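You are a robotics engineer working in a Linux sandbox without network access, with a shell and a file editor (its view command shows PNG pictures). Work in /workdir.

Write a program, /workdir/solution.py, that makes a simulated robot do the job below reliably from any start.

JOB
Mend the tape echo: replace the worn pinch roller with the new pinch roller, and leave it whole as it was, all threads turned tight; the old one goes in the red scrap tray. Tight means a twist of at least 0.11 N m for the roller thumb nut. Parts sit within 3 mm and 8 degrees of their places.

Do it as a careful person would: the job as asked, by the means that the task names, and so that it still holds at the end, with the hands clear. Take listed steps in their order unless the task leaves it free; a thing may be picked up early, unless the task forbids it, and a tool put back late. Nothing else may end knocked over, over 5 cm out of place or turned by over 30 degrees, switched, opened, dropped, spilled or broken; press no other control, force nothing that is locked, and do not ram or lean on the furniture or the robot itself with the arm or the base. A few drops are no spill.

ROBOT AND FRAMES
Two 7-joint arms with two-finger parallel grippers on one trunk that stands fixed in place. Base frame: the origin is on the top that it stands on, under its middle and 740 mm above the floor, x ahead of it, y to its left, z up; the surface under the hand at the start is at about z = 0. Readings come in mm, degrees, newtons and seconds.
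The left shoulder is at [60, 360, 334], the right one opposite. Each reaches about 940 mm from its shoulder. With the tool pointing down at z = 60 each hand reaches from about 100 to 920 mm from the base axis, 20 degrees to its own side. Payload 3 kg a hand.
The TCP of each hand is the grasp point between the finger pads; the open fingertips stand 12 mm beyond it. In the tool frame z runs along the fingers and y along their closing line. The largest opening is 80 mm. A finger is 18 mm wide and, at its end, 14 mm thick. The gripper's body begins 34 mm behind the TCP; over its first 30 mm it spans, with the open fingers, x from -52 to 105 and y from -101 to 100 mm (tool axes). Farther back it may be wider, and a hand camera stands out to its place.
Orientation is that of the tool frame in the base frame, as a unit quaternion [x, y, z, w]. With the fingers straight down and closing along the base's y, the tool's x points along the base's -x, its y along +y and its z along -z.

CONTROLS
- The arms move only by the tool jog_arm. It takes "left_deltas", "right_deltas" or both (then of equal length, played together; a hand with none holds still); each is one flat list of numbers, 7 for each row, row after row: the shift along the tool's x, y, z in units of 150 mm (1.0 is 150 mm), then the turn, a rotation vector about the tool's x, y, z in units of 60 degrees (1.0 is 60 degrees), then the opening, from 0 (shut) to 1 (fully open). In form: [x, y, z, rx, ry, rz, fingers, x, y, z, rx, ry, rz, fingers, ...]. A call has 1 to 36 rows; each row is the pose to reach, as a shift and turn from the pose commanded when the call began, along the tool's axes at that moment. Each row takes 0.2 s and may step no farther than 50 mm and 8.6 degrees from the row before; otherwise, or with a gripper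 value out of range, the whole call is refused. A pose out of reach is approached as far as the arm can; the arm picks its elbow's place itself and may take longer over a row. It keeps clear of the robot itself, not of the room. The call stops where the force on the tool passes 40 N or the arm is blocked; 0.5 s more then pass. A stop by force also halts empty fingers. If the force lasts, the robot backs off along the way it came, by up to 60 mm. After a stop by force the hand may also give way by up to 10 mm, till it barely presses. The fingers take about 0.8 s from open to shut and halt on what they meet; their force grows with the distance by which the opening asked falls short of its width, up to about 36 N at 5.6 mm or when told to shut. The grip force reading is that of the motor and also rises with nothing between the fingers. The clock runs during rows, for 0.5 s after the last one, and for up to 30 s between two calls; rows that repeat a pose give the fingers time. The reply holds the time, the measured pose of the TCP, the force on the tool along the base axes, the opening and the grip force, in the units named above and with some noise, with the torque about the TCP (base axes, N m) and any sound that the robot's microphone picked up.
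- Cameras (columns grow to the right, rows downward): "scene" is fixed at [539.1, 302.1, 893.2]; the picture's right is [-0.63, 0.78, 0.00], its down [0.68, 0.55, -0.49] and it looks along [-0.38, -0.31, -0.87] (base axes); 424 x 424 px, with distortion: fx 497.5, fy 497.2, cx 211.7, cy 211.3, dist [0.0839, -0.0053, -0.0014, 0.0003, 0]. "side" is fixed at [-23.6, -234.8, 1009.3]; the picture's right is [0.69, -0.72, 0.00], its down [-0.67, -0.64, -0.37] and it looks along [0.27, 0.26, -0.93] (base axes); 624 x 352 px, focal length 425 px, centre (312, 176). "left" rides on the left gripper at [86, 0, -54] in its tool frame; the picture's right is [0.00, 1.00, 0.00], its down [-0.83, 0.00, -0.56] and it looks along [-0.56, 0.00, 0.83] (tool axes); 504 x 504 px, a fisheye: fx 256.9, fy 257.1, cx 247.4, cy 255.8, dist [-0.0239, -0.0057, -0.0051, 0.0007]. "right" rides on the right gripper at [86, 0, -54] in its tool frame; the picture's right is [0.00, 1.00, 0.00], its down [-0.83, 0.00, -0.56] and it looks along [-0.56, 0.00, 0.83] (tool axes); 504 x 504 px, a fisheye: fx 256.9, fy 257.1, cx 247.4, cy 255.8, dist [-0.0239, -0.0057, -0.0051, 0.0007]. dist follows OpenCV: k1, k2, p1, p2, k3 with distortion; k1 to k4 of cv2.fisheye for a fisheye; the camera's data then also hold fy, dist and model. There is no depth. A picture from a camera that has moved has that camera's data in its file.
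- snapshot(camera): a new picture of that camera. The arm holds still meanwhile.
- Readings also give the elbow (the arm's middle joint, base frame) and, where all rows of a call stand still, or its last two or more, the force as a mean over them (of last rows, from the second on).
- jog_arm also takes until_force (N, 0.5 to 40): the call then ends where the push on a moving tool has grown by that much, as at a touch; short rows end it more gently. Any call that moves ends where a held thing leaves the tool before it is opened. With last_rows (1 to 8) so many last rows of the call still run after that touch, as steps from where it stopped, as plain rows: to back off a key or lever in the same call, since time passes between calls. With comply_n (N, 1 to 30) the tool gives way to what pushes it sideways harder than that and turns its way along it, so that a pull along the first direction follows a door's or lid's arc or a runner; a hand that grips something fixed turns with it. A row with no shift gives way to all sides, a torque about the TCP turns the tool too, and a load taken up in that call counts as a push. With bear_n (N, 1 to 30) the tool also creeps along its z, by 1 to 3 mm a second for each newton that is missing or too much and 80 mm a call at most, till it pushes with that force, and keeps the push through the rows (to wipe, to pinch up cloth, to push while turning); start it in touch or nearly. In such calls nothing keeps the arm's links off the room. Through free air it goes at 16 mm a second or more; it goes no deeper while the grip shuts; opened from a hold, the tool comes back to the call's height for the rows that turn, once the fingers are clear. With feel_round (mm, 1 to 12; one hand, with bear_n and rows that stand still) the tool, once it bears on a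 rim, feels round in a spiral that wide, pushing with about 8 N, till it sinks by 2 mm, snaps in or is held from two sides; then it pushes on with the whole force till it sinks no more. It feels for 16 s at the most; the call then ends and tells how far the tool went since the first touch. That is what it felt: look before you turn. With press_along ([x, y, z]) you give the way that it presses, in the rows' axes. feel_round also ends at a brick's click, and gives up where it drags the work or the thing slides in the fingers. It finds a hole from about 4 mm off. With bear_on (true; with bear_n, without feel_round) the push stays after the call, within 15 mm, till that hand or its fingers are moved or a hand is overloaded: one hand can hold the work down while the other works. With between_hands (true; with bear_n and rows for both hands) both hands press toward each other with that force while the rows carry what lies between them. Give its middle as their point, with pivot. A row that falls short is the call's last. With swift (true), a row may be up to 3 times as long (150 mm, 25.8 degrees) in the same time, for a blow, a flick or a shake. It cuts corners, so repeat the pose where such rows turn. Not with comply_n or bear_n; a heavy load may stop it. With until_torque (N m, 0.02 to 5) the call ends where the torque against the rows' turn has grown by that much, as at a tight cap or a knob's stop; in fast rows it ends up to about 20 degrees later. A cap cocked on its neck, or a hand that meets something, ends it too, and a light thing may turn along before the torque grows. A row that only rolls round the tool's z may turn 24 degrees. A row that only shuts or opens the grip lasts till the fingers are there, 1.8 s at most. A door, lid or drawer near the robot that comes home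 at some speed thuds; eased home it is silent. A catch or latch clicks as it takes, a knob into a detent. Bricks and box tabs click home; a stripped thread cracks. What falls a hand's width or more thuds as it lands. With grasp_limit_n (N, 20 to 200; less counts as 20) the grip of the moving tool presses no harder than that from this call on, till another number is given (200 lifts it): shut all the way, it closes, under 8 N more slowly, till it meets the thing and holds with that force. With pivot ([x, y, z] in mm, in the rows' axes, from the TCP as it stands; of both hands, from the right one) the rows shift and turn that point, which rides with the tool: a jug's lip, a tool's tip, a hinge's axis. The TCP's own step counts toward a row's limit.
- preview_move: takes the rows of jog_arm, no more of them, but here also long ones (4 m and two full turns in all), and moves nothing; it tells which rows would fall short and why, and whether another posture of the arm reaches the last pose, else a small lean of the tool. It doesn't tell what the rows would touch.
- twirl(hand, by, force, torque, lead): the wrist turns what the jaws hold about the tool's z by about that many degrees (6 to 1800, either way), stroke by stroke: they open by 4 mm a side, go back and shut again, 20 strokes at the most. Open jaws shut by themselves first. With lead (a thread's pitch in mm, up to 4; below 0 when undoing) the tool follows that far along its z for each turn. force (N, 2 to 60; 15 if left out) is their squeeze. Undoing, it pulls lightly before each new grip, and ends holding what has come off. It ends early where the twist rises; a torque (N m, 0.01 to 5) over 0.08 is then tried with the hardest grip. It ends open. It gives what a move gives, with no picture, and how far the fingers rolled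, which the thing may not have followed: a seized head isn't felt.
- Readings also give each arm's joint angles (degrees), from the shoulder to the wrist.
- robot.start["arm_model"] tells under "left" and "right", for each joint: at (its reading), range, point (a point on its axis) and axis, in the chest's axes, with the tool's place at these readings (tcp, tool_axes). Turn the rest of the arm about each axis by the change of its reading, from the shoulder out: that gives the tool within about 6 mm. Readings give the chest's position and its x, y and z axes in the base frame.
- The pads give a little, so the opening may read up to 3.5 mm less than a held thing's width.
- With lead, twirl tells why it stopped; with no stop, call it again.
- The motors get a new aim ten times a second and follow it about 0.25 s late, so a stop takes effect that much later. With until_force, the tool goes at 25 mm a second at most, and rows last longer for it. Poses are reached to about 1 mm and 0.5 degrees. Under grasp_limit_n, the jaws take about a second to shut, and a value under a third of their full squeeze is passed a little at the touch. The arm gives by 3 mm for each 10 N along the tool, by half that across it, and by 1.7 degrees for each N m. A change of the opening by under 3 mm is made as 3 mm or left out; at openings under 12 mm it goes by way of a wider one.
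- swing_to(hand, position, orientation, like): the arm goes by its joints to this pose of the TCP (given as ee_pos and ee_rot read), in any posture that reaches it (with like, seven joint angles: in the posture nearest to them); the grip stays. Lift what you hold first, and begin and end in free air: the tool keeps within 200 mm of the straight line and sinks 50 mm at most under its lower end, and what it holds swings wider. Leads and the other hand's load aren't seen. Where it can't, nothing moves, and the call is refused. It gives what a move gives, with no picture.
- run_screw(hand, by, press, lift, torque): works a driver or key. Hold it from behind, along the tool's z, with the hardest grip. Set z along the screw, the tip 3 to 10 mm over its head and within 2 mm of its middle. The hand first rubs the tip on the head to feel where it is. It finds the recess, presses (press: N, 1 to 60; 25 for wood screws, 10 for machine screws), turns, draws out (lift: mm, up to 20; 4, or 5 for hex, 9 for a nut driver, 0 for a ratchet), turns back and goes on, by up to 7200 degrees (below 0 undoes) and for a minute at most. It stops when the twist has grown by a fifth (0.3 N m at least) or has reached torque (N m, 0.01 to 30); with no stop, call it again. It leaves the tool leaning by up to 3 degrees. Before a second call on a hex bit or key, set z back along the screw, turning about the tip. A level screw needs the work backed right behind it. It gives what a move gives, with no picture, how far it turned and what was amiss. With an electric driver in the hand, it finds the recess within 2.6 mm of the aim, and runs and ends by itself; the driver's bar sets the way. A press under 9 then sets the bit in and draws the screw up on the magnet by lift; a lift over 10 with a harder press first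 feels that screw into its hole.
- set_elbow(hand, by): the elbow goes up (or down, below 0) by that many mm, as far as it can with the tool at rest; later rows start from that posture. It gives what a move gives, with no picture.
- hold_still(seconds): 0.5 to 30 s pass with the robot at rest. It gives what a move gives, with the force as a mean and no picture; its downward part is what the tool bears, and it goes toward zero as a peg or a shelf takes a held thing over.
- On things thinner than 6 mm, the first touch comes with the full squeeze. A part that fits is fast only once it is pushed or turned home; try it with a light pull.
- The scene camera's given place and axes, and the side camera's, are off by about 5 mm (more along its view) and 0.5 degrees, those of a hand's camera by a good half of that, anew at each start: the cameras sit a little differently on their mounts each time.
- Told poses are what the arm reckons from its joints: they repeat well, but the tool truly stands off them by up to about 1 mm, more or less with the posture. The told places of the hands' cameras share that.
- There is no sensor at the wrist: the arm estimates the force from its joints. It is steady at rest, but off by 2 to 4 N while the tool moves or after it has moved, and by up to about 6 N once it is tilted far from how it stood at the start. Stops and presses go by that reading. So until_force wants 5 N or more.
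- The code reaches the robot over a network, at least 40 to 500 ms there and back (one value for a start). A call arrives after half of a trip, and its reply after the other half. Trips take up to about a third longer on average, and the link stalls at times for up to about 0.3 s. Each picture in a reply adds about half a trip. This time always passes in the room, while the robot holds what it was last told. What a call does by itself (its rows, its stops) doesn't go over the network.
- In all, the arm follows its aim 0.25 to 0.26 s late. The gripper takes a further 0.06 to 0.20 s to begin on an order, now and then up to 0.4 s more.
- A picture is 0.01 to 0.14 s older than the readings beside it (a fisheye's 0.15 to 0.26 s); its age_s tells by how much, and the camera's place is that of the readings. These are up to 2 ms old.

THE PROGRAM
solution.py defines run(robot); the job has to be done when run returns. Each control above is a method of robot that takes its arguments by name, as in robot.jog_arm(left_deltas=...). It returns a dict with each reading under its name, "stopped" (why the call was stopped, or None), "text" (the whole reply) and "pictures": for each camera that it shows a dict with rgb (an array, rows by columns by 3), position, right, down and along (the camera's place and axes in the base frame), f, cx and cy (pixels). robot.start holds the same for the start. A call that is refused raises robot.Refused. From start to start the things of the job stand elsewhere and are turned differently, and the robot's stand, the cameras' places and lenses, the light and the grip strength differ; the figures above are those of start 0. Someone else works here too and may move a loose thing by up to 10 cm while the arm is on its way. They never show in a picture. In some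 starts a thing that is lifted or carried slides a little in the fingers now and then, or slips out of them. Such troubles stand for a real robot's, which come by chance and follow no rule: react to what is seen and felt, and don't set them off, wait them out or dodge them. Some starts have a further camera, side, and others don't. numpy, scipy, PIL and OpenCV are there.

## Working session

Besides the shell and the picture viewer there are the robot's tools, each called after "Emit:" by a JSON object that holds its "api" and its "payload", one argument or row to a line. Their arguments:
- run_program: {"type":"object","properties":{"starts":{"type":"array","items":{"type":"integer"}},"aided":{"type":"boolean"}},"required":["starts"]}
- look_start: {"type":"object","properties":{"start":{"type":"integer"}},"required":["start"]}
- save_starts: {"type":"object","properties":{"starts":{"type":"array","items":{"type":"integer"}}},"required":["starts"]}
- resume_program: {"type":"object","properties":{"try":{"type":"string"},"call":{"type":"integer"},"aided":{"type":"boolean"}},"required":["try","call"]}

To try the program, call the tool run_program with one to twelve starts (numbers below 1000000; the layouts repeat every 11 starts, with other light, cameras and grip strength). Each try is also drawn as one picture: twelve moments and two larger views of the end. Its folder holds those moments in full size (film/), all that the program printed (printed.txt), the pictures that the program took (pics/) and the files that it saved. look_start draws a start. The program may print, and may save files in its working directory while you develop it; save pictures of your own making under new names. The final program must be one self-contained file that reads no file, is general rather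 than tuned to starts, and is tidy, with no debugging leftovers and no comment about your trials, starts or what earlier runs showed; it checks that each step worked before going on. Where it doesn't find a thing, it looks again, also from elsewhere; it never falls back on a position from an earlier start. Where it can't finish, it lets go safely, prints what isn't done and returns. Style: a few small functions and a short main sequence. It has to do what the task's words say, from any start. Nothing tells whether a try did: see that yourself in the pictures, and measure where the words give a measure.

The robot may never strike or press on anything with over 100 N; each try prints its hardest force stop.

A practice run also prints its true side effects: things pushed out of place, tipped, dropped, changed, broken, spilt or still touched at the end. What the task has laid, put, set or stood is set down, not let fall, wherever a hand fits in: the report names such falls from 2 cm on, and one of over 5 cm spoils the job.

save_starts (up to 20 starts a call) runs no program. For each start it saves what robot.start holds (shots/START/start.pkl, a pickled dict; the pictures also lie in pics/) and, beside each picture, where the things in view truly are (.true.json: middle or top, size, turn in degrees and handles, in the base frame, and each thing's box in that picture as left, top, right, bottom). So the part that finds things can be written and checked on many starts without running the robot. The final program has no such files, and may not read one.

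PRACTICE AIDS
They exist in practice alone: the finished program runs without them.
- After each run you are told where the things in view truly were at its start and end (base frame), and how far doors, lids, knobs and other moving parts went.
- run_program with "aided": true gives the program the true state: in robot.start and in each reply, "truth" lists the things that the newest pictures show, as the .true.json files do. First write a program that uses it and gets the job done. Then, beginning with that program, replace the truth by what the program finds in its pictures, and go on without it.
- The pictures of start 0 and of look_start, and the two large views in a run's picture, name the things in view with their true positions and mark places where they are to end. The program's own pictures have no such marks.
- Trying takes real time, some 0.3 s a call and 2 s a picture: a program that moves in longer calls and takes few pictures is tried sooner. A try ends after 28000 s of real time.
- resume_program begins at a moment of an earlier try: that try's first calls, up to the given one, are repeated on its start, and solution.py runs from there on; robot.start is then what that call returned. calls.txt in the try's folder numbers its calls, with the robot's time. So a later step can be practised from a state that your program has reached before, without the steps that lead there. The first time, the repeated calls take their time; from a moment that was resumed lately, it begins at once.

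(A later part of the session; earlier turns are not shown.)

```bash
cd /workdir; grep -h "feel_round" runs/030_*/log.txt | cut -c1-420 | sed 's/q \[[^]]*\]//' ; echo; grep -h "^189 " runs/030_start136/log.txt; grep -n "^189\|^ *189" runs/030_start136/calls.txt | cut -c1-600; ls runs/030_start136 | head -20
```

```text
139 t440 deliver>put>slide_on>press jog_a l {'left_deltas': 8, 'bear_n': 6, 'feel_round': 4} [ 174.9 -135.3   90.7] y148.4 p-0.1 op 37.2 g 30.6 F [1.7, -2.2, -0.9]  {'the left tool went since the first touch': [0.4, 0.7, -32.1]} stopped in row 8 (left hand): it sank and bears again, or is held from two sides; the commanded pose is now the measured one
160 t470 deliver>put>slide_on>press jog_a l {'left_deltas': 8, 'bear_n': 6, 'feel_round': 4} [ 175.1 -134.8  106.4] y179.7 p-0.3 op 25.1 g 30.1 F [2.2, 0.2, -3.3]   stopped in row 6 (left hand): the force on the tool passed its limit at 40 N (the readings are from after the stop); the commanded pose is n
181 t502 deliver>put>slide_on>press jog_a l {'left_deltas': 8, 'bear_n': 6, 'feel_round': 4} [ 175.1 -135.3  121.1] y168.0 p-0.0 op 23.6 g 30.1 F [0.8, -0.1, -3.4]  {'the left tool went since the first touch': [0.0, 0.0, 0.0]} stopped in row 8 (left hand): it sank and bears again, or is held from two sides; the commanded pose is now the measured one
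159 t478 deliver>put>slide_on>press jog_a l {'left_deltas': 8, 'bear_n': 6, 'feel_round': 4} [242.4 -45.5 120. ] y-162.8 p-0.1 op 23.4 g 39.2 F [0.8, 1.9, 3.1]  {'the left tool went since the first touch': [0.0, 0.0, -0.1]} stopped in row 8 (left hand): it sank and bears again, or is held from two sides; the commanded pose is now the measured one
204 t562 deliver>put>slide_on>press jog_a l {'left_deltas': 8, 'bear_n': 6, 'feel_round': 4} [ 237.1 -144.1   89.5] y-8.5 p-0.1 op 36.9 g 41.4 F [0.7, -0.3, 0.0]  {'the left tool went since the first touch': [2.1, -1.4, -33.8]} stopped in row 8 (left hand): it sank and bears again, or is held from two sides; the commanded pose is now the measured one
225 t593 deliver>put>slide_on>press jog_a l {'left_deltas': 8, 'bear_n': 6, 'feel_round': 4} [ 236.5 -143.7  106.2] y-27.8 p-0.4 op 25.2 g 42.1 F [0.3, -1.2, 0.2]  {'the left tool went since the first touch': [0.2, -0.5, -7.7]} stopped in row 8 (left hand): it sank and bears again, or is held from two sides; the commanded pose is now the measured one
246 t637 deliver>put>slide_on>press jog_a l {'left_deltas': 8, 'bear_n': 6, 'feel_round': 4} [ 235.  -143.1  120.6] y-24.4 p0.0 op 23.4 g 42.2 F [-0.3, -0.5, 4.5]  {'the left tool went since the first touch': [-0.7, 0.0, -0.2]} 
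185 t538 deliver>put>slide_on>press jog_a l {'left_deltas': 8, 'bear_n': 6, 'feel_round': 4} [223.7 -29.3 120.9] y-16.1 p0.0 op 23.6 g 37.6 F [0.3, -1.3, 1.9]  {'the left tool went since the first touch': [0.0, 0.0, 0.0]} stopped in row 8 (left hand): it sank and bears again, or is held from two sides; the commanded pose is now the measured one
178 t500 deliver>put>slide_on>press jog_a l {'left_deltas': 8, 'bear_n': 6, 'feel_round': 4} [ 289.2 -167.    90. ] y-159.0 p0.1 op 36.3 g 31.6 F [-0.5, 0.5, 0.6]  {'the left tool went since the first touch': [-0.3, 0.5, -23.8]} stopped in row 8 (left hand): it sank and bears again, or is held from two sides; the commanded pose is now the measured one
244 t615 deliver>put>slide_on>press jog_a l {'left_deltas': 8, 'bear_n': 6, 'feel_round': 4} [ 288.7 -167.   120.8] y-155.8 p0.1 op 23.7 g 31.6 F [-0.7, 0.9, 1.2]  {'the left tool went since the first touch': [0.0, 0.0, 0.0]} stopped in row 8 (left hand): it sank and bears again, or is held from two sides; the commanded pose is now the measured one
193 t553 deliver>put>slide_on>press jog_a l {'left_deltas': 8, 'bear_n': 6, 'feel_round': 4} [243.  -45.2 122.5] y-164.1 p-0.1 op 23.4 g 39.1 F [0.7, 0.6, 2.1]  {'the left tool went since the first touch': [0.0, 0.0, 0.0]} stopped in row 8 (left hand): it sank and bears again, or is held from two sides; the commanded pose is now the measured one
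216 t587 deliver>put>slide_on>press jog_a l {'left_deltas': 8, 'bear_n': 6, 'feel_round': 4} [242.2 -45.6 120.3] y-163.4 p-0.1 op 23.4 g 38.6 F [-0.6, -0.5, 2.6]  {'the left tool went since the first touch': [0.0, 0.0, 0.0]} stopped in row 8 (left hand): it sank and bears again, or is held from two sides; the commanded pose is now the measured one
189 t498 deliver>put>slide_on>press jog_a r {'right_deltas': 8, 'bear_n': 6, 'feel_round': 4} [265.3   1.  119. ] y15.6 p-0.1 op 23.6 g 38.9 F [1.2, -3.1, 1.0]  {'the right tool went since the first touch': [0.5, 0.6, -1.5]} stopped in row 8 (right hand): the force on the tool passed its limit at 88 N (the readings are from after the stop); the commanded pose is 
158 t471 deliver>put>slide_on>press jog_a l {'left_deltas': 8, 'bear_n': 6, 'feel_round': 4} [199.2 -99.9 105.7] y-168.4 p-0.0 op 25.3 g 34.4 F [-0.6, -1.1, 0.8]  {'the left tool went since the first touch': [-0.5, 0.2, -16.4]} stopped in row 8 (left hand): it sank and bears again, or is held from two sides; the commanded pose is now the measured one
179 t507 deliver>put>slide_on>press jog_a l {'left_deltas': 8, 'bear_n': 6, 'feel_round': 4} [ 198.6 -100.1  122.3] y179.7 p-0.3 op 23.5 g 34.8 F [0.1, -1.7, 3.0]  {'the left tool went since the first touch': [0.1, -0.2, -0.1]} stopped in row 8 (left hand): it sank and bears again, or is held from two sides; the commanded pose is now the measured one
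202 t540 deliver>put>slide_on>press jog_a l {'left_deltas': 8, 'bear_n': 6, 'feel_round': 4} [ 198.7 -100.1  120.1] y179.7 p-0.1 op 23.5 g 34.7 F [2.0, -1.1, 1.7]  {'the left tool went since the first touch': [0.0, 0.0, 0.0]} stopped in row 8 (left hand): it sank and bears again, or is held from two sides; the commanded pose is now the measured one
176 t542 deliver>put>slide_on>press jog_a l {'left_deltas': 8, 'bear_n': 6, 'feel_round': 4} [181.3 -47.  120.3] y172.1 p-0.0 op 23.4 g 33.2 F [-0.8, 1.4, 0.2]  {'the left tool went since the first touch': [0.0, 0.0, 0.0]} stopped in row 8 (left hand): it sank and bears again, or is held from two sides; the commanded pose is now the measured one
155 t526 deliver>put>slide_on>press jog_a l {'left_deltas': 8, 'bear_n': 6, 'feel_round': 4} [ 276.1 -310.4   90.1] y3.9 p0.1 op 36.4 g 32.1 F [2.6, -0.1, 3.0]  {'the left tool went since the first touch': [-0.1, -0.8, 0.0]} stopped in row 8 (left hand): it sank and bears again, or is held from two sides; the commanded pose is now the measured one
196 t598 deliver>put>slide_on>press jog_a l {'left_deltas': 8, 'bear_n': 6, 'feel_round': 4} [ 276.2 -309.7  120.9] y3.3 p-0.0 op 23.6 g 31.8 F [1.4, 0.6, 0.7]  {'the left tool went since the first touch': [0.0, 0.0, 0.0]} stopped in row 8 (left hand): it sank and bears again, or is held from two sides; the commanded pose is now the measured one
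184 t518 deliver>put>slide_on>press jog_a l {'left_deltas': 8, 'bear_n': 6, 'feel_round': 4} [224.3 -29.5 120.6] y-15.4 p-0.0 op 23.6 g 32.4 F [-1.9, 2.3, 1.4]  {'the left tool went since the first touch': [0.0, 0.0, 0.0]} stopped in row 8 (left hand): it sank and bears again, or is held from two sides; the commanded pose is now the measured one

189 t498 deliver>put>slide_on>press jog_a r {'right_deltas': 8, 'bear_n': 6, 'feel_round': 4} [265.3   1.  119. ] y15.6 p-0.1 op 23.6 g 38.9 F [1.2, -3.1, 1.0] q [ -6   8  64 153 -17  25  57] {'the right tool went since the first touch': [0.5, 0.6, -1.5]} stopped in row 8 (right hand): the force on the tool passed its limit at 88 N (the readings are from after the stop); the commanded pose is 
189:189 497.9 s jog_arm
calls.txt
film
film.png
log.txt
p003.pkl
p006.pkl
p007.pkl
p008.pkl
p010.pkl
p012.pkl
p016.pkl
p021.pkl
p034.pkl
p039.pkl
p056.pkl
p061.pkl
p074.pkl
p081.pkl
p088.pkl
p096.pkl
```

```bash
cd /workdir; sed -n '250,275p;355,420p' runs/030_start134/log.txt | cut -c1-300
```

```text
   LEG thumb nut seat right cost 0.04 [337.3  60.9  85.5   8.    0. ] [255.   38.4 114.5   8.    0. ] [255.   38.4 101.    6.    0.    0. ] 0.1s
161 t492 take>reach>travel jog_a r {'right_deltas': 2} [256.   38.8 145.8] y20.1 p0.0 op 37.1 g 0.0 F [-0.4, 0.5, 0.6] q [  8   4  55 148  -8  30  50]  
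162 t494 take>reach>travel jog_a r {'right_deltas': 5} [336.9  60.8 144.8] y8.1 p-0.4 op 37.1 g 0.0 F [-1.0, -1.0, 1.3] q [ 11  15  45 136 -18  35  62]  
163 t497 take>reach>lower jog_a r {'right_deltas': 14, 'until_force': 12} [337.7  60.9 111.5] y8.1 p0.0 op 37.1 g 0.0 F [1.9, -0.7, 3.3] q [ 14  20  40 136 -25  31  66]  
164 snap right take>find>find ('find', 'thumb nut', array([337.3,  60.9,  72. ,   6.2,   0. ,   0. ]), array([255. ,  38.4,   0. ,   6. ,   0. ,   0. ]))
      M thumb nut 1 views 169 score 0.84 [337.2  60.8  72.    6.2   0.    0. ] err [-0.8 -0.2  0.   0. ] tilt 0 0.1s
165 t498 take>reach>lower jog_a r {'right_deltas': 1, 'until_force': 12} [337.8  60.9 111.6] y8.1 p0.0 op 37.1 g 0.0 F [1.9, -0.6, 3.2] q [ 14  20  40 136 -25  31  66]  
166 t501 take>lower jog_a r {'right_deltas': 11, 'until_force': 12} [336.8  61.4  86.1] y7.7 p0.3 op 37.1 g 0.1 F [1.7, -0.1, 3.3] q [ 18  24  36 135 -30  28  70]  
167 t503 take>grip jog_a r {'right_deltas': 2} [336.9  61.4  86.1] y7.6 p-0.0 op 23.4 g 37.1 F [0.9, -0.5, 3.3] q [ 18  24  36 135 -30  29  70]  
      T thumb nut [338.0, 61.0, 78.0] yaw 98.0 tilt 0 [72.0, 84.0]
168 t504 deliver>put>travel jog_a r {'right_deltas': 1} [337.   60.9  99.8] y7.7 p0.0 op 23.4 g 37.0 F [0.3, 0.3, 0.8] q [ 16  22  38 136 -27  30  68]  
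      T thumb nut [338.0, 61.0, 91.0] yaw 98.0 tilt 0 [85.0, 98.0]
169 t506 deliver>put>travel jog_a r {'right_deltas': 6} [255.6  37.9 137.8] y7.8 p-0.0 op 0.0 g 27.2 F [1.8, 0.8, 0.8] q [ 10   6  53 148 -10  29  63]  stopped in row 6 (right hand): the held thing left the tool; the commanded pose is now the measured one
      T thumb nut [256.0, 38.0, 113.0] yaw 97.0 tilt 0 [107.0, 119.0]
170 t507 deliver>let_go>grip jog_a r {'right_deltas': 2} [255.6  37.9 137.7] y7.8 p-0.0 op 37.8 g 0.0 F [1.8, 0.7, 0.8] q [ 10   6  53 148 -10  29  63]  
171 t508 deliver>let_go jog_a r {'right_deltas': 3} [255.6  37.8 164.5] y7.9 p-0.0 op 37.8 g 0.2 F [3.0, 0.4, 1.8] q [  9  -1  55 148   1  33  55]  
172 t509 deliver>let_go>lift_elbow set_e r {'by': 300} [255.7  37.8 164.3] y7.8 p-0.0 op 37.8 g 0.2 F [3.0, 0.3, 1.7] q [  9  -1  55 148   1  33  55]  
   SEARCH thumb nut [255.6  37.9 101.    6.    0.    0. ]
173 preview {'right_deltas': 10} ok
174 t510 search>search>views_round>travel jog_a r {'right_deltas': 1} [255.7  37.6 164.2] y7.8 p0.0 op 37.8 g 0.0 F [2.8, 0.6, 1.3] q [  9  -1  55 148   2  32  54]  
175 t513 search>search>views_round>travel jog_a r {'right_deltas': 9} [219.  122.1 200. ] y63.9 p-19.8 op 37.8 g 0.0 F [1.6, -2.4, 0.9] q [ 18  23  56 118 -16  69  20]  
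176 snap right deliver>search>search>views_round ('search', 'thumb nut', array([255.6,  37.9, 101. ,   6. ,   0. ,   0. ]), array([255. ,  38.4,   0. ,   6. ,   0. ,   0. ]), {'hood': array([ 279.7, -114.9,    0. ,    6.2,    0. ,    0. ]), 'tape echo': array([255. ,  38.4,   0. ,   6. ,   0. ,   0.
177 preview {'right_deltas': 8} ok
178 t514 search>search>views_round>travel jog_a r {'right_deltas': 1} [219.  122.1 199.9] y63.7 p-19.7 op 37.8 g 0.1 F [2.0, -1.8, 0.6] q [ 18  23  56 118 -16  69  20]  
179 t517 search>search>views_round>travel jog_a r {'right_deltas': 7} [345.3  60.9 199.8] y63.9 p-20.2 op 37.8 g 0.1 F [0.1, -0.5, 1.9] q [  9  22  51 117 -18  71   6]  
180 snap right deliver>search>search>views_round ('search', 'thumb nut', array([255.6,  37.9, 101. ,   6. ,   0. ,   0. ]), array([255. ,  38.4,   0. ,   6. ,   0. ,   0. ]), {'hood': array([ 279.7, -114.9,    0. ,    6.2,    0. ,    0. ]), 'tape echo': array([255. ,  38.4,   0. ,   6. ,   0. ,   0.
210 t734 search>search>views_round>views_over_table jog_a l {'left_deltas': 9} [390.   -0.3 400.9] y0.1 p-19.9 op 36.3 g 0.0 F [0.0, 2.2, -1.3] q [ 16  -4  25 111  14  88  39]  
211 snap left search>search>views_round>views_over_table ('search', 'thumb nut', array([255.6,  37.9, 101. ,   6. ,   0. ,   0. ]), array([255. ,  38.4,   0. ,   6. ,   0. ,   0. ]), {'hood': array([ 279.7, -114.9,    0. ,    6.2,    0. ,    0. ]), 'tape echo': array([255. ,  38.4,   0. ,   6. ,   0
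      M thumb nut 10 views 96960 score 0.84 [256.6  38.3 105.4  60.1   2.2   4.1] err [ 0.6  0.3 -1.6  0. ] tilt 0 41.8s
      M thumb nut 10 views 3000 score 0.36 [254.7  38.3 100.   84.8   0.    0. ] err [-1.3  0.3 -7.   0. ] tilt 0  <<<< 1.5s
      M thumb nut 10 views 3000 score 0.26 [275.6  67.7  66.6 135.6  -1.4  -7.6] err [ 19.6  29.7 -40.4   0. ] tilt 0  <<<< 1.5s
      M thumb nut 10 views 3000 score 0.26 [260.1  53.2 106.1  66.7  50.  -19.4] err [ 4.1 15.2 -0.9  0. ] tilt 0  <<<< 1.5s
      M thumb nut 10 views 3000 score 0.29 [262.6  50.2 100.1  53.1  62.5 -22.7] err [ 6.6 12.2 -6.9  0. ] tilt 0  <<<< 1.5s
      M thumb nut 10 views 3000 score 0.28 [279.   49.1  92.7 111.   51.9 -69.2] err [ 23.   11.1 -14.3   0. ] tilt 0  <<<< 1.5s
      M thumb nut 10 views 1 score 0.64 [254.7  38.3 100.   84.8   0.    0. ] err [-1.3  0.3 -7.   0. ] tilt 0  <<<< 0.2s
212 t766 next_leg>first_followable>make_way_for>rest jog_a l {'left_deltas': 1} [389.3  -1.1 399.7] y-0.0 p-20.0 op 36.3 g 0.1 F [0.3, 1.9, -1.1] q [ 16  -4  25 111  14  88  39]  
213 t769 next_leg>first_followable>make_way_for>rest swing l {'position': [340.0, 388.9080000000001, 620.0], 'orientation': [0, 1, 0, 0], 'like': [0, -42, 0, 112, 0, 110, 0]} [341.4 388.2 619.3] y-0.0 p-0.0 op 36.3 g 0.0 F [-2.1, 0.2, 0.4] q [  0 -41  -3 112  -2 108  -3]  
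214 preview {'right_deltas': 20} ok
   LEG thumb nut seat right cost 0.28 [254.7  38.3 113.5   4.    0. ] [256.1  37.8 114.5   4.    0. ] [256.1  37.8 101.    5.9   0.    0. ] 0.4s
215 t770 take>reach>travel jog_a r {'right_deltas': 1} [ 339.9 -388.5  619.9] y0.2 p0.1 op 37.8 g 0.1 F [1.4, -0.1, 0.9] q [  0 -41  -2 112  -2 108  -3]  
216 t775 take>reach>travel jog_a r {'right_deltas': 22} [ 283.9 -103.7  299.9] y2.4 p-0.1 op 37.8 g 0.1 F [-0.6, -1.4, 2.4] q [ 14 -42  34 156  25  63  26]  
217 t778 take>reach>travel jog_a r {'right_deltas': 11} [254.5  38.3 145.6] y3.8 p0.2 op 37.8 g 0.1 F [-0.8, -1.9, 1.2] q [ -4   6  67 148 -12  30  68]  
218 t779 take>reach>lower jog_a r {'right_deltas': 3, 'until_force': 12} [254.8  38.  139.9] y3.9 p0.2 op 37.8 g 0.0 F [0.0, -0.7, 1.8] q [ -3   8  65 148 -15  29  71]  
219 snap right take>find>find ('find', 'thumb nut', array([254.7,  38.3, 100. ,  84.8,   0. ,   0. ]), array([256.1,  37.8,   0. ,   5.9,   0. ,   0. ]))
      M thumb nut 1 views 169 score 0.71 [248.7  38.  100.   84.8   0.    0. ] err [-7.3  0.  -7.   0. ] tilt 0  <<<< 0.1s
220 t781 take>reach>lower jog_a r {'right_deltas': 3, 'until_force': 12} [248.7  37.7 139.4] y4.4 p-0.3 op 37.8 g 0.0 F [-0.2, -1.4, 1.0] q [ -3   7  66 149 -13  29  70]  
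221 t784 take>lower jog_a r {'right_deltas': 11, 'until_force': 12} [249.2  38.1 114.1] y4.2 p-0.3 op 37.8 g 0.0 F [-0.7, -1.3, 0.8] q [  5  14  56 148 -25  27  78]  
222 t786 take>grip jog_a r {'right_deltas': 2} [248.9  37.6 112.9] y3.7 p-0.3 op 24.2 g 37.4 F [-1.4, -2.2, 0.5] q [  5  14  56 148 -25  27  79]  
223 t804 deliver>unscrew twirl r {'by': -1800, 'lead': -1.0, 'force': 30} [251.1  44.2 119.2] y-50.1 p-0.2 op 24.2 g 37.7 F [0.6, 0.5, 0.3] q [ -22   54   81  141  -71   58 -199] {'fingers rolled': -301.0} it has come off its thread and is still held
      T thumb nut [256.0, 38.0, 119.0] yaw 37.0 tilt 0 [113.0, 125.0]
224 t805 deliver>put>travel jog_a r {'right_deltas': 2} [251.4  43.7 137.6] y-50.1 p-0.2 op 24.2 g 36.9 F [-0.6, 0.4, -1.7] q [ -24   54   85  142  -68   59 -200]  
      T thumb nut [256.0, 38.0, 138.0] yaw 37.0 tilt 0 [132.0, 144.0]
225 t810 deliver>put>travel jog_a r {'right_deltas': 22} [254.   41.1 137.2] y157.3 p-0.3 op 24.2 g 37.0 F [-0.9, 1.1, 0.4] q [-19  26  78 145 -45  38 -61]  
      T thumb nut [248.0, 44.0, 137.0] yaw -115.0 tilt 0 [131.0, 143.0]
226 t815 deliver>put>travel jog_a r {'right_deltas': 22} [255.7  38.  137.5] y4.2 p0.4 op 24.2 g 36.8 F [0.5, -0.2, 1.4] q [  6   6  56 148 -12  28  68]  
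      T thumb nut [263.0, 38.0, 138.0] yaw 92.0 tilt 1 [132.0, 144.0]
227 snap right put>aimed>find>find ('find', 'tape echo', array([256.1,  37.8,   0. ,   5.9,   0. ,   0. ]), array([256.1,  37.8,   0. ,   5.9,   0. ,   0. ]))
      M tape echo 1 views 845 score 0.76 [254.7  38.4   0.    5.8   0.    0. ] err [-1.2  0.3  0.  -0.2] tilt 0 0.2s
228 t816 deliver>put>travel jog_a r {'right_deltas': 1} [255.7  38.  137.5] y3.8 p0.4 op 24.2 g 36.8 F [0.8, -1.0, 1.6] q [  6   6  56 148 -12  28  68]  
      T thumb nut [263.0, 38.0, 138.0] yaw 91.0 tilt 1 [132.0, 144.0]
229 t817 deliver>put>travel jog_a r {'right_deltas': 2} [255.2  38.8 137.3] y3.8 p-0.0 op 24.2 g 36.5 F [0.8, -1.0, 1.4] q [  6   7  56 148 -12  29  68]  
      T thumb nut [263.0, 39.0, 138.0] yaw 91.0 tilt 0 [132.0, 144.0]
230 t822 put>slide_on>set_down>lower jog_a r {'right_deltas': 22, 'until_force': 6} [255.1  38.5 115.8] y3.8 p-0.3 op 24.2 g 37.4 F [1.7, 0.0, 2.3] q [ 10  12  51 148 -20  26  74]  stopped in row 17 (right hand): the force on the tool changed by as much as was asked; the commanded pose now lies on t
      T thumb nut [263.0, 39.0, 116.0] yaw 92.0 tilt 0 [110.0, 122.0]
231 t823 put>slide_on>set_down>lower jog_a r {'right_deltas': 7, 'until_force': 6} [254.9  38.4 115.9] y3.8 p0.0 op 24.2 g 37.2 F [0.4, -0.1, 1.2] q [ 10  12  50 148 -20  26  75]  stopped in row 3 (right hand): the force on the tool changed by as much as was asked; the commanded pose now lies on the
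      T thumb nut [262.0, 39.0, 116.0] yaw 92.0 tilt 0 [110.0, 122.0]
232 t824 deliver>travel jog_a r {'right_deltas': 2} [255.2  38.  137.3] y3.8 p-0.1 op 24.2 g 36.7 F [0.7, 0.2, 1.3] q [  7   6  56 148 -11  29  68]  
      T thumb nut [263.0, 38.0, 138.0] yaw 92.0 tilt 0 [132.0, 144.0]
233 t825 deliver>travel jog_a r {'right_deltas': 1} [247.8  37.8 137. ] y4.1 p-0.2 op 24.2 g 37.0 F [1.8, -0.2, 1.8] q [  7   6  56 149 -10  29  68]  
      T thumb nut [255.0, 38.0, 137.0] yaw 92.0 tilt 0 [131.0, 143.0]
234 t829 deliver>set_down>lower jog_a r {'right_deltas': 22, 'until_force': 6} [249.2  37.6 113. ] y4.1 p-0.2 op 24.2 g 36.9 F [0.5, -2.5, 2.3] q [ 11  12  50 148 -21  26  75]  stopped in row 18 (right hand): the force on the tool changed by as much as was asked; the commanded pose now lies on the r
      T thumb nut [256.0, 38.0, 113.0] yaw 94.0 tilt 0 [107.0, 119.0]
235 t830 deliver>set_down>lower jog_a r {'right_deltas': 6, 'until_force': 6} [249.2  37.6 113. ] y4.2 p-0.3 op 24.2 g 37.6 F [0.2, -1.3, 2.1] q [ 11  12  50 148 -20  26  75]  stopped in row 3 (right hand): the force on the tool changed by as much as was asked; the commanded pose now lies on the row
236 t832 deliver>let_go>grip jog_a r {'right_deltas': 2} [249.2  37.6 113. ] y3.7 p-0.3 op 37.8 g 0.2 F [0.3, -1.2, 1.6] q [ 11  12  50 148 -20  26  75]  
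237 t833 deliver>let_go jog_a r {'right_deltas': 3} [249.4  37.4 140. ] y3.8 p-0.6 op 37.8 g 0.1 F [1.3, 0.5, 1.4] q [  6   5  57 149  -8  29  66]  
238 t834 deliver>let_go>lift_elbow set_e r {'by': 300} [249.4  37.4 139.9] y3.7 p-0.6 op 37.8 g 0.1 F [1.2, 0.7, 1.5] q [  6   5  57 149  -8  28  66]  
239 snap right deliver>find>find ('find', 'thumb nut', array([248.7,  38. , 100. ,  84.8, 180. ,   0. ]), array([254.7,  38.4,   0. ,   5.8,   0. ,   0. ]))
      M thumb nut 1 views 169 score 0.72 [248.1  38.  100.   84.8 174.1  -9.1] err [-7.9  0.  -7.   0. ] tilt 0  <<<< 0.1s
240 preview {'right_deltas': 21} ok
   LEG thumb nut seat right cost 4.01 [248.1  38.  116.9   4.   30. ] [335.7  61.7  89.1  32.  -45. ] [335.7  61.7  72.    5.8   0.    0. ] 0.7s
241 t836 take>reach>travel jog_a r {'right_deltas': 1} [248.5  37.7 144.7] y3.7 p-0.2 op 37.8 g 0.1 F [0.7, -0.4, 0.9] q [  6   4  57 149  -6  29  65]  
242 t839 take>reach>travel jog_a r {'right_deltas': 5} [232.8  36.9 145.2] y4.1 p30.2 op 37.8 g 0.1 F [-0.8, 1.2, 0.7] q [-24  -7  94 152 -56  25 118]  
243 t840 take>reach>lower jog_a r {'right_deltas': 1, 'until_force': 12} [232.8  37.1 143.1] y4.2 p30.2 op 37.8 g 0.0 F [-0.7, 0.7, 1.1] q [-25  -8  95 153 -54  24 117]  
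244 snap right take>find>find ('find', 'thumb nut', array([248.1,  38. , 100. ,  84.8, 174.1,  -9.1]), array([254.7,  38.4,   0. ,   5.8,   0. ,   0. ]))
      M thumb nut 1 views 169 score 0.61 [266.1  37.  100.   84.8 167.6  -5.2] err [10.1 -1.  -7.   0. ] tilt 0  <<<< 0.1s
   SEARCH thumb nut [248.1  38.  100.   84.8 174.1  -9.1]
245 preview {'right_deltas': 13} ok
246 t841 search>search>views_round>travel jog_a r {'right_deltas': 1} [233.   37.1 146. ] y4.3 p30.0 op 37.8 g 0.0 F [-1.0, 0.0, 0.2] q [-21  -9  92 153 -54  24 116]  
247 t844 search>search>views_round>travel jog_a r {'right_deltas': 12} [210.7 122.  200.2] y65.0 p-20.3 op 37.8 g 0.0 F [0.4, -0.7, 1.8] q [  5  39  74 117 -32  76  32]  
248 snap right find>search>search>views_round ('search', 'thumb nut', array([248.1,  38. , 100. ,  84.8, 174.1,  -9.1]), array([254.7,  38.4,   0. ,   5.8,   0. ,   0. ]), {'hood': array([ 279.7, -114.9,    0. ,    6.2,    0. ,    0. ]), 'tape echo': array([254.7,  38.4,   0. ,   5.8,   0. ,   0. ])
249 preview {'right_deltas': 8} ok
250 t846 search>search>views_round>travel jog_a r {'right_deltas': 1} [210.8 122.1 200.3] y64.8 p-20.1 op 37.8 g 0.0 F [0.4, -0.7, 2.0] q [  5  39  74 117 -32  76  32]  
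```

```bash
cd /workdir; cat tmp/stops.py | head -30; grep -H "passed its limit" runs/*/log.txt | sed 's/q \[[^]]*\]//; s/(the readings.*//; s/stopped in row//; s/the force on the tool passed its limit//; s#runs/##; s#/log.txt##' | cut -c1-290 | tail -70
```

```text
import glob,re,sys
from collections import defaultdict
out=defaultdict(list)
for f in sorted(glob.glob('/workdir/runs/%s/log.txt'%sys.argv[1])):
    part=None; cur=None
    for l in open(f):
        m=re.match(r'\s+LEG (\w+ ?\w*?) (aside|tray|seat)',l)
        if m: part=m[1]; cur=None
        if 'slide_on' in l and 'jog_a' in l:
            z=float(re.search(r'\} \[\s*\S+\s+\S+\s+(\S+?)\s*\]',l)[1])
            if cur is None: cur=[f.split('/')[-2][:3]+'/'+f.split('start')[-1].split('/')[0]]; out[part].append(cur)
            cur.append(('P' if 'feel_round' in l else 'e' if 'bear_n' in l else '')+'%.1f'%z)
for p,v in out.items():
    print(p,len(v))
    print('  '+' | '.join(' '.join(c) for c in v))
011_start28:64 t101 _run_module_as_main>_run_code jog_a l {'left_deltas': 8, 'bear_n': 30, 'comply_n': 3} [186.7 -46.6 133.6] y-11.9 p0.1 op 21.5 g 31.8 F [-1.9, 0.9, 3.5]    3 (left hand):  at 46 N 
011_start28:TRIAL   again [ 0.7  0.1 -3.6 -0.1  0.1] None  3 (left hand):  at 46 N 
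011_start28:76 t119 _run_module_as_main>_run_code>grip>follow jog_a l {'left_deltas': 2} [186.3 -46.3 133.2] y-12.0 p-0.2 op 35.5 g 0.0 F [-0.5, 0.9, -1.1]    1 (left hand):  at 73 N 
011_start28:87 t135 _run_module_as_main>_run_code>grip>follow jog_a l {'left_deltas': 2} [186.5 -46.9 133.5] y-11.7 p0.6 op 27.0 g 0.1 F [-1.5, 0.2, 4.9]    1 (left hand):  at 64 N 
011_start28:120 t184 _run_module_as_main>_run_code>grip>follow jog_a l {'left_deltas': 2} [185.4 -44.6 133.3] y-11.9 p-0.3 op 31.1 g 0.1 F [-1.8, 1.3, 3.5]    2 (left hand):  at 44 N 
011_start28:130 t197 _run_module_as_main>_run_code jog_a l {'left_deltas': 8, 'bear_n': 30, 'comply_n': 3} [185.7 -46.2 133.7] y-9.8 p0.1 op 21.5 g 31.4 F [-0.9, 1.3, 3.1]  {'heard': 'snap'}  7 (left hand):  at 53 N 
011_start28:TRIAL (0, 0, 2) touch 141.5 end [ 0.8 -0.1 -3.4  2.2 -0.1] snap  7 (left hand):  at 53 N 
011_start28:145 t220 _run_module_as_main>_run_code jog_a l {'left_deltas': 8, 'bear_n': 30, 'comply_n': 3} [184.6 -45.7 133.7] y-12.3 p0.4 op 21.5 g 32.1 F [-2.8, 0.5, 0.9]  {'heard': 'snap'}  5 (left hand):  at 44 N 
011_start28:TRIAL   again [-0.2  0.3 -3.1 -0.2  0.3] snap  5 (left hand):  at 44 N 
011_start28:157 t237 _run_module_as_main>_run_code>grip>follow jog_a l {'left_deltas': 2} [186.4 -45.3 133.2] y-13.9 p0.2 op 34.0 g 0.1 F [0.0, 0.4, 1.5]    2 (left hand):  at 41 N 
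011_start28:168 t252 _run_module_as_main>_run_code>grip>follow jog_a l {'left_deltas': 2} [185.5 -45.3 133.6] y-11.7 p0.4 op 25.9 g 0.5 F [-2.7, -0.4, 1.2]    2 (left hand):  at 51 N 
011_start31:46 t66 _run_module_as_main>_run_code>grip>follow jog_a l {'left_deltas': 2} [ 276.7 -214.1  133.5] y6.0 p0.0 op 36.0 g 0.0 F [0.6, -0.9, 4.2]    2 (left hand):  at 47 N 
011_start31:79 t104 _run_module_as_main>_run_code>grip>follow jog_a l {'left_deltas': 2} [ 275.8 -214.3  133.3] y6.1 p0.0 op 27.9 g 0.1 F [-1.6, -3.6, 3.2]    2 (left hand):  at 77 N 
011_start31:90 t116 _run_module_as_main>_run_code>grip>follow jog_a l {'left_deltas': 2} [ 276.1 -214.2  133.2] y6.0 p0.1 op 36.0 g 0.0 F [0.0, -2.8, 3.1]    2 (left hand):  at 41 N 
011_start31:101 t130 _run_module_as_main>_run_code>grip>follow jog_a l {'left_deltas': 2} [ 277.6 -213.8  133.4] y5.7 p-0.4 op 31.8 g 0.1 F [-0.2, -2.1, 2.2]    1 (left hand):  at 50 N 
011_start31:112 t143 _run_module_as_main>_run_code>grip>follow jog_a l {'left_deltas': 2} [ 276.5 -212.8  133.7] y6.0 p0.3 op 30.3 g 0.0 F [-1.5, -1.1, 3.3]    2 (left hand):  at 60 N 
011_start31:123 t156 _run_module_as_main>_run_code>grip>follow jog_a l {'left_deltas': 2} [ 276.7 -214.2  133.3] y7.8 p0.1 op 30.9 g 0.0 F [0.5, -3.4, 2.6]    2 (left hand):  at 48 N 
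011_start31:138 t174 _run_module_as_main>_run_code>grip>follow jog_a l {'left_deltas': 2} [ 276.5 -214.5  133.6] y6.1 p1.4 op 36.0 g 0.2 F [-1.1, -1.7, 0.9]    2 (left hand):  at 40 N 
011_start32:46 t76 _run_module_as_main>_run_code>grip>follow jog_a l {'left_deltas': 2} [ 293.  -163.8  133.2] y11.9 p0.1 op 36.3 g 0.4 F [-0.5, 0.4, 1.8]    2 (left hand):  at 40 N 
011_start32:57 t92 _run_module_as_main>_run_code>grip>follow jog_a l {'left_deltas': 2} [ 293.5 -163.5  132.9] y12.0 p0.2 op 29.0 g 0.0 F [-2.1, 0.1, 3.2]    2 (left hand):  at 83 N 
011_start32:68 t109 _run_module_as_main>_run_code>grip>follow jog_a l {'left_deltas': 2} [ 293.4 -162.8  133. ] y12.0 p-0.2 op 29.0 g 0.0 F [0.3, -0.6, 1.9]    2 (left hand):  at 63 N 
011_start32:79 t126 _run_module_as_main>_run_code>grip>follow jog_a l {'left_deltas': 2} [ 292.5 -163.5  133.1] y12.2 p0.1 op 32.1 g 0.0 F [-2.1, 0.4, 3.2]    2 (left hand):  at 55 N 
011_start32:94 t150 _run_module_as_main>_run_code>grip>follow jog_a l {'left_deltas': 2} [ 293.7 -163.2  133. ] y12.1 p-0.1 op 29.5 g 0.1 F [-0.8, -0.5, 3.3]    2 (left hand):  at 64 N 
011_start32:127 t198 _run_module_as_main>_run_code>grip>follow jog_a l {'left_deltas': 2} [ 293.8 -163.2  132.9] y14.3 p0.1 op 32.1 g 0.0 F [-1.3, -0.4, 2.2]    2 (left hand):  at 76 N 
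011_start32:142 t221 _run_module_as_main>_run_code>grip>follow jog_a l {'left_deltas': 2} [ 292.8 -163.9  133.6] y12.2 p-0.1 op 31.9 g 0.0 F [0.0, 0.2, 1.2]    2 (left hand):  at 62 N 
012_start34:163 t410 put>slide_on>press jog_a r {'right_deltas': 8, 'bear_n': 8, 'feel_round': 4} [243.1 -44.6 104.7] y27.5 p-0.3 op 26.8 g 38.1 F [-0.6, 0.8, 0.5]  {'the right tool went since the first touch': [0.8, -0.2, -1.0]}  8 (right hand):  at 74 N 
012_start38:104 t354 put>set_down>lower jog_a l {'left_deltas': 7, 'until_force': 6} [290.   41.5  86.1] y-32.2 p0.2 op 36.3 g 31.0 F [2.5, 0.0, 0.2]    7 (left hand):  at 40 N 
012_start39:162 t446 put>slide_on>press jog_a l {'left_deltas': 8, 'bear_n': 8, 'feel_round': 4} [182.1 -46.5 104.5] y-24.4 p0.1 op 25.2 g 37.4 F [0.4, 0.6, 0.5]  {'the left tool went since the first touch': [0.8, 0.3, -0.4]}  8 (left hand):  at 54 N 
012_start39:248 t733 put>snap_on>press jog_a l {'left_deltas': 8, 'bear_n': 30, 'comply_n': 3} [189.7 -47.7 137.5] y-179.1 p-0.0 op 21.3 g 37.0 F [2.0, 2.5, 1.8]    7 (left hand):  at 61 N 
012_start39:255 t743 put>snap_on>lower jog_a l {'left_deltas': 3, 'until_force': 6} [186.8 -46.6 138.6] y178.4 p0.4 op 21.3 g 37.9 F [1.2, -0.1, 1.0]    3 (left hand):  at 40 N 
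012_start39:256 t745 put>snap_on>press jog_a l {'left_deltas': 8, 'bear_n': 30, 'comply_n': 3} [186.2 -45.1 136. ] y178.2 p1.0 op 21.6 g 37.5 F [-2.9, 2.3, 4.8]    7 (left hand):  at 65 N 
012_start39:269 t764 put>snap_on>lower jog_a l {'left_deltas': 1, 'until_force': 6} [186.8 -47.8 139.6] y176.0 p0.1 op 21.3 g 36.7 F [0.7, -0.7, -0.7]    1 (left hand):  at 40 N 
012_start39:330 t852 put>snap_on>press jog_a l {'left_deltas': 2} [185.9 -46.5 139.7] y176.6 p-0.2 op 21.3 g 37.4 F [-0.5, -0.3, 0.1]    2 (left hand):  at 40 N 
012_start39:507 t1116 put>snap_on>press jog_a l {'left_deltas': 8, 'bear_n': 30, 'comply_n': 3} [189.4 -51.2 139. ] y-179.7 p1.7 op 21.3 g 37.2 F [1.5, 1.3, 1.5]    8 (left hand):  at 40 N 
012_start45:84 t315 put>set_down>lower jog_a r {'right_deltas': 7, 'until_force': 6} [304.6  50.7  86.2] y-132.2 p-0.3 op 26.6 g 42.2 F [0.6, -1.3, 0.3]    7 (right hand):  at 40 N 
012_start45:165 t478 put>set_down>lower jog_a r {'right_deltas': 7, 'until_force': 6} [284.9 117.9  84.5] y39.8 p0.0 op 37.2 g 42.6 F [-1.4, -1.1, 0.2]    7 (right hand):  at 56 N 
013_start47:241 t605 put>slide_on>set_down>lower jog_a l {'left_deltas': 11, 'until_force': 6} [ 235.9 -143.2  122.7] y-24.1 p0.2 op 23.5 g 31.9 F [0.4, -1.3, 1.8]    9 (left hand):  at 40 N 
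013_start49:174 t445 take>grip jog_a l {'left_deltas': 2} [284.9 -27.   86.4] y-131.8 p-0.1 op 25.0 g 38.0 F [1.4, -3.7, 1.7]    2 (left hand):  at 40 N 
013_start50:176 t477 put>slide_on>set_down>lower jog_a l {'left_deltas': 14, 'until_force': 6} [181.2 -46.2 106.4] y-179.9 p-0.2 op 25.1 g 37.0 F [-1.2, -0.8, 1.3]    14 (left hand):  at 40 N 
015_start58:189 t470 put>slide_on>set_down>lower jog_a l {'left_deltas': 7, 'until_force': 6} [ 235.5 -142.5  122.2] y-24.4 p0.3 op 23.4 g 35.0 F [-1.0, 0.3, -1.7]    2 (left hand):  at 40 N 
015_start58:190 t470 put>screw_tight>tighten twirl l {'by': 1800, 'lead': 1.0, 'force': 20, 'torque': 0.16} [ 236.  -142.8  122.3] y-24.2 p0.1 op 23.4 g 21.4 F [-0.5, -1.0, -0.4]  {'fingers rolled': 0.0}  at 40 N 
015_start61:198 t679 put>snap_on>press jog_a l {'left_deltas': 8, 'bear_n': 30, 'comply_n': 3} [188.  -47.9 136.6] y168.2 p0.0 op 21.0 g 45.5 F [-0.5, 1.5, 1.7]  {'heard': 'snap'}  3 (left hand):  at 48 N 
016_start74:236 t432 take>reach>lower jog_a r {'right_deltas': 22, 'until_force': 12} [ 157.2 -171.2   97. ] y60.0 p-15.1 op 36.3 g 0.0 F [-0.8, -0.6, 0.7]    12 (right hand):  at 42 N 
016_start77:516 t1058 put>put>set_down>lower jog_a l {'left_deltas': 19, 'until_force': 6} [ 257.8 -135.8  100.7] y-91.7 p42.7 op 24.8 g 41.9 F [-0.2, -3.8, -12.6]    12 (left hand):  at 81 N 
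016_start78:172 t462 take>lower jog_a r {'right_deltas': 7, 'until_force': 12} [252.5  64.4  84.6] y31.9 p0.1 op 50.9 g 0.1 F [-1.2, -0.4, 1.6]    7 (right hand):  at 45 N 
016_start78:252 t574 take>lower jog_a r {'right_deltas': 6, 'until_force': 12} [251.3  64.3  92. ] y8.3 p-0.1 op 50.9 g 0.1 F [-1.6, -1.1, 1.7]    5 (right hand):  at 40 N 
016_start78:305 t649 take>lower jog_a r {'right_deltas': 7, 'until_force': 12} [251.8  64.6  92.3] y8.1 p0.2 op 50.9 g 0.1 F [-0.9, 0.0, 1.4]    5 (right hand):  at 40 N 
016_start78:331 t685 take>lower jog_a r {'right_deltas': 6, 'until_force': 12} [251.8  65.4  92.3] y8.3 p0.0 op 50.9 g 0.0 F [-0.9, 0.1, 1.2]    5 (right hand):  at 45 N 
016_start78:357 t722 take>lower jog_a r {'right_deltas': 7, 'until_force': 12} [251.6  64.8  84.4] y32.2 p0.0 op 50.9 g 0.1 F [-0.6, 0.1, 0.8]    7 (right hand):  at 54 N 
016_start78:491 t903 take>lower jog_a r {'right_deltas': 7, 'until_force': 12} [252.   64.   92.2] y4.2 p0.1 op 50.9 g 0.1 F [-1.2, 0.4, 1.8]    5 (right hand):  at 43 N 
016_start78:598 t1048 take>lower jog_a r {'right_deltas': 6, 'until_force': 12} [252.2  64.5  92.4] y8.3 p0.0 op 50.9 g 0.1 F [-2.8, -0.1, 0.4]    5 (right hand):  at 45 N 
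016_start78:732 t1232 take>lower jog_a r {'right_deltas': 7, 'until_force': 12} [252.3  64.   92.3] y7.9 p0.1 op 50.9 g 0.2 F [-1.1, -0.3, 0.6]    5 (right hand):  at 40 N 
017_start89:417 t1065 take>lower jog_a l {'left_deltas': 6, 'until_force': 12} [249.   49.7  92.6] y-0.3 p0.1 op 38.2 g 0.0 F [2.7, 0.8, 1.9]    4 (left hand):  at 40 N 
017_start89:463 t1191 take>lower jog_a l {'left_deltas': 6, 'until_force': 12} [274.5 -59.1 101.8] y164.1 p14.7 op 38.2 g 0.1 F [1.5, 0.9, -0.8]    4 (left hand):  at 40 N 
017_start92:108 t406 take>lower jog_a r {'right_deltas': 5, 'until_force': 12} [289.7  52.1  84.3] y96.2 p0.1 op 39.9 g 0.1 F [-2.6, -1.3, 0.6]    5 (right hand):  at 40 N 
017_start92:220 t687 take>lower jog_a r {'right_deltas': 5, 'until_force': 12} [290.9  52.2  92.3] y31.9 p-0.1 op 39.9 g 0.0 F [-1.2, -3.1, 1.0]    3 (right hand):  at 40 N 
019_start103:198 t667 deliver>put>screw_tight>tighten twirl r {'by': 1800, 'lead': 1.0, 'force': 20, 'torque': 0.16} [265.2   0.9 114.1] y84.2 p1.1 op 24.7 g 18.1 F [-1.1, -1.4, 4.9]  {'fingers rolled': 287.0}  at 99 N 
019_start96:154 t480 deliver>put>slide_on>press jog_a l {'left_deltas': 8, 'bear_n': 8, 'feel_round': 4} [224.6 -30.6 106.7] y-4.4 p-0.1 op 26.4 g 33.0 F [1.2, 0.4, -2.4]    7 (left hand):  at 40 N 
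020_start103:1 t653  twirl r {'by': 1800, 'lead': 1.0, 'force': 20, 'torque': 0.16} [265.6   0.5 113.1] y145.3 p0.4 op 24.0 g 7.9 F [0.2, -1.0, 3.4]  {'fingers rolled': 180.0}  at 40 N 
022_start107:281 t738 put>slide_on>set_down>lower jog_a l {'left_deltas': 22, 'until_force': 6} [224.2 -29.5  89.9] y164.0 p-0.0 op 36.4 g 35.9 F [-1.2, -0.1, 2.4]    21 (left hand):  at 40 N 
022_start107:299 t762 put>slide_on>set_down>lower jog_a l {'left_deltas': 17, 'until_force': 6} [223.8 -30.1 113.7] y175.9 p-0.2 op 25.2 g 35.9 F [-0.2, 1.1, 3.0]    12 (left hand):  at 40 N 
022_start108:210 t900 take>lower jog_a r {'right_deltas': 9, 'until_force': 12} [ 284.8 -541.8   66.3] y11.8 p-44.7 op 36.1 g 0.1 F [4.6, 0.4, 2.3]    5 (right hand):  at 40 N 
022_start109:203 t576 take>grip jog_a l {'left_deltas': 2} [ 316.9 -124.7   88.5] y-124.0 p0.1 op 0.0 g 29.9 F [0.1, -0.1, 0.3]    2 (left hand):  at 42 N 
022_start111:265 t823 put>slide_on>set_down>lower jog_a l {'left_deltas': 17, 'until_force': 6} [240.2 -44.8 106.6] y-164.0 p0.3 op 24.9 g 39.3 F [0.0, -0.9, 1.1]    15 (left hand):  at 49 N 
022_start114:46 t119 take>lower jog_a r {'right_deltas': 6, 'until_force': 12} [ 449.1 -212.5   40.6] y68.2 p0.1 op 36.0 g 0.0 F [0.0, 0.4, -0.3]    6 (right hand):  at 40 N 
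022_start116:996 t1138 take>lower jog_a r {'right_deltas': 5, 'until_force': 12} [ 76.7 -24.9  27.1] y16.0 p0.2 op 40.4 g 0.1 F [0.1, 1.1, 1.6]    4 (right hand):  at 70 N 
024_start124:71 t304 deliver>put>set_down>lower jog_a l {'left_deltas': 10, 'until_force': 6} [ 345.3 -115.3   86.5] y16.0 p0.2 op 26.3 g 41.9 F [-0.8, -0.2, 0.9]    8 (left hand):  at 40 N 
030_start121:160 t470 deliver>put>slide_on>press jog_a l {'left_deltas': 8, 'bear_n': 6, 'feel_round': 4} [ 175.1 -134.8  106.4] y179.7 p-0.3 op 25.1 g 30.1 F [2.2, 0.2, -3.3]    6 (left hand):  at 40 N 
030_start129:165 t506 put>slide_on>set_down>lower jog_a l {'left_deltas': 22, 'until_force': 6} [224.5 -29.6 106.2] y-4.1 p0.1 op 26.2 g 37.1 F [-0.1, -0.4, 3.4]    22 (left hand):  at 40 N 
030_start136:189 t498 deliver>put>slide_on>press jog_a r {'right_deltas': 8, 'bear_n': 6, 'feel_round': 4} [265.3   1.  119. ] y15.6 p-0.1 op 23.6 g 38.9 F [1.2, -3.1, 1.0]  {'the right tool went since the first touch': [0.5, 0.6, -1.5]}  8 (right hand):  at 88 N 
```

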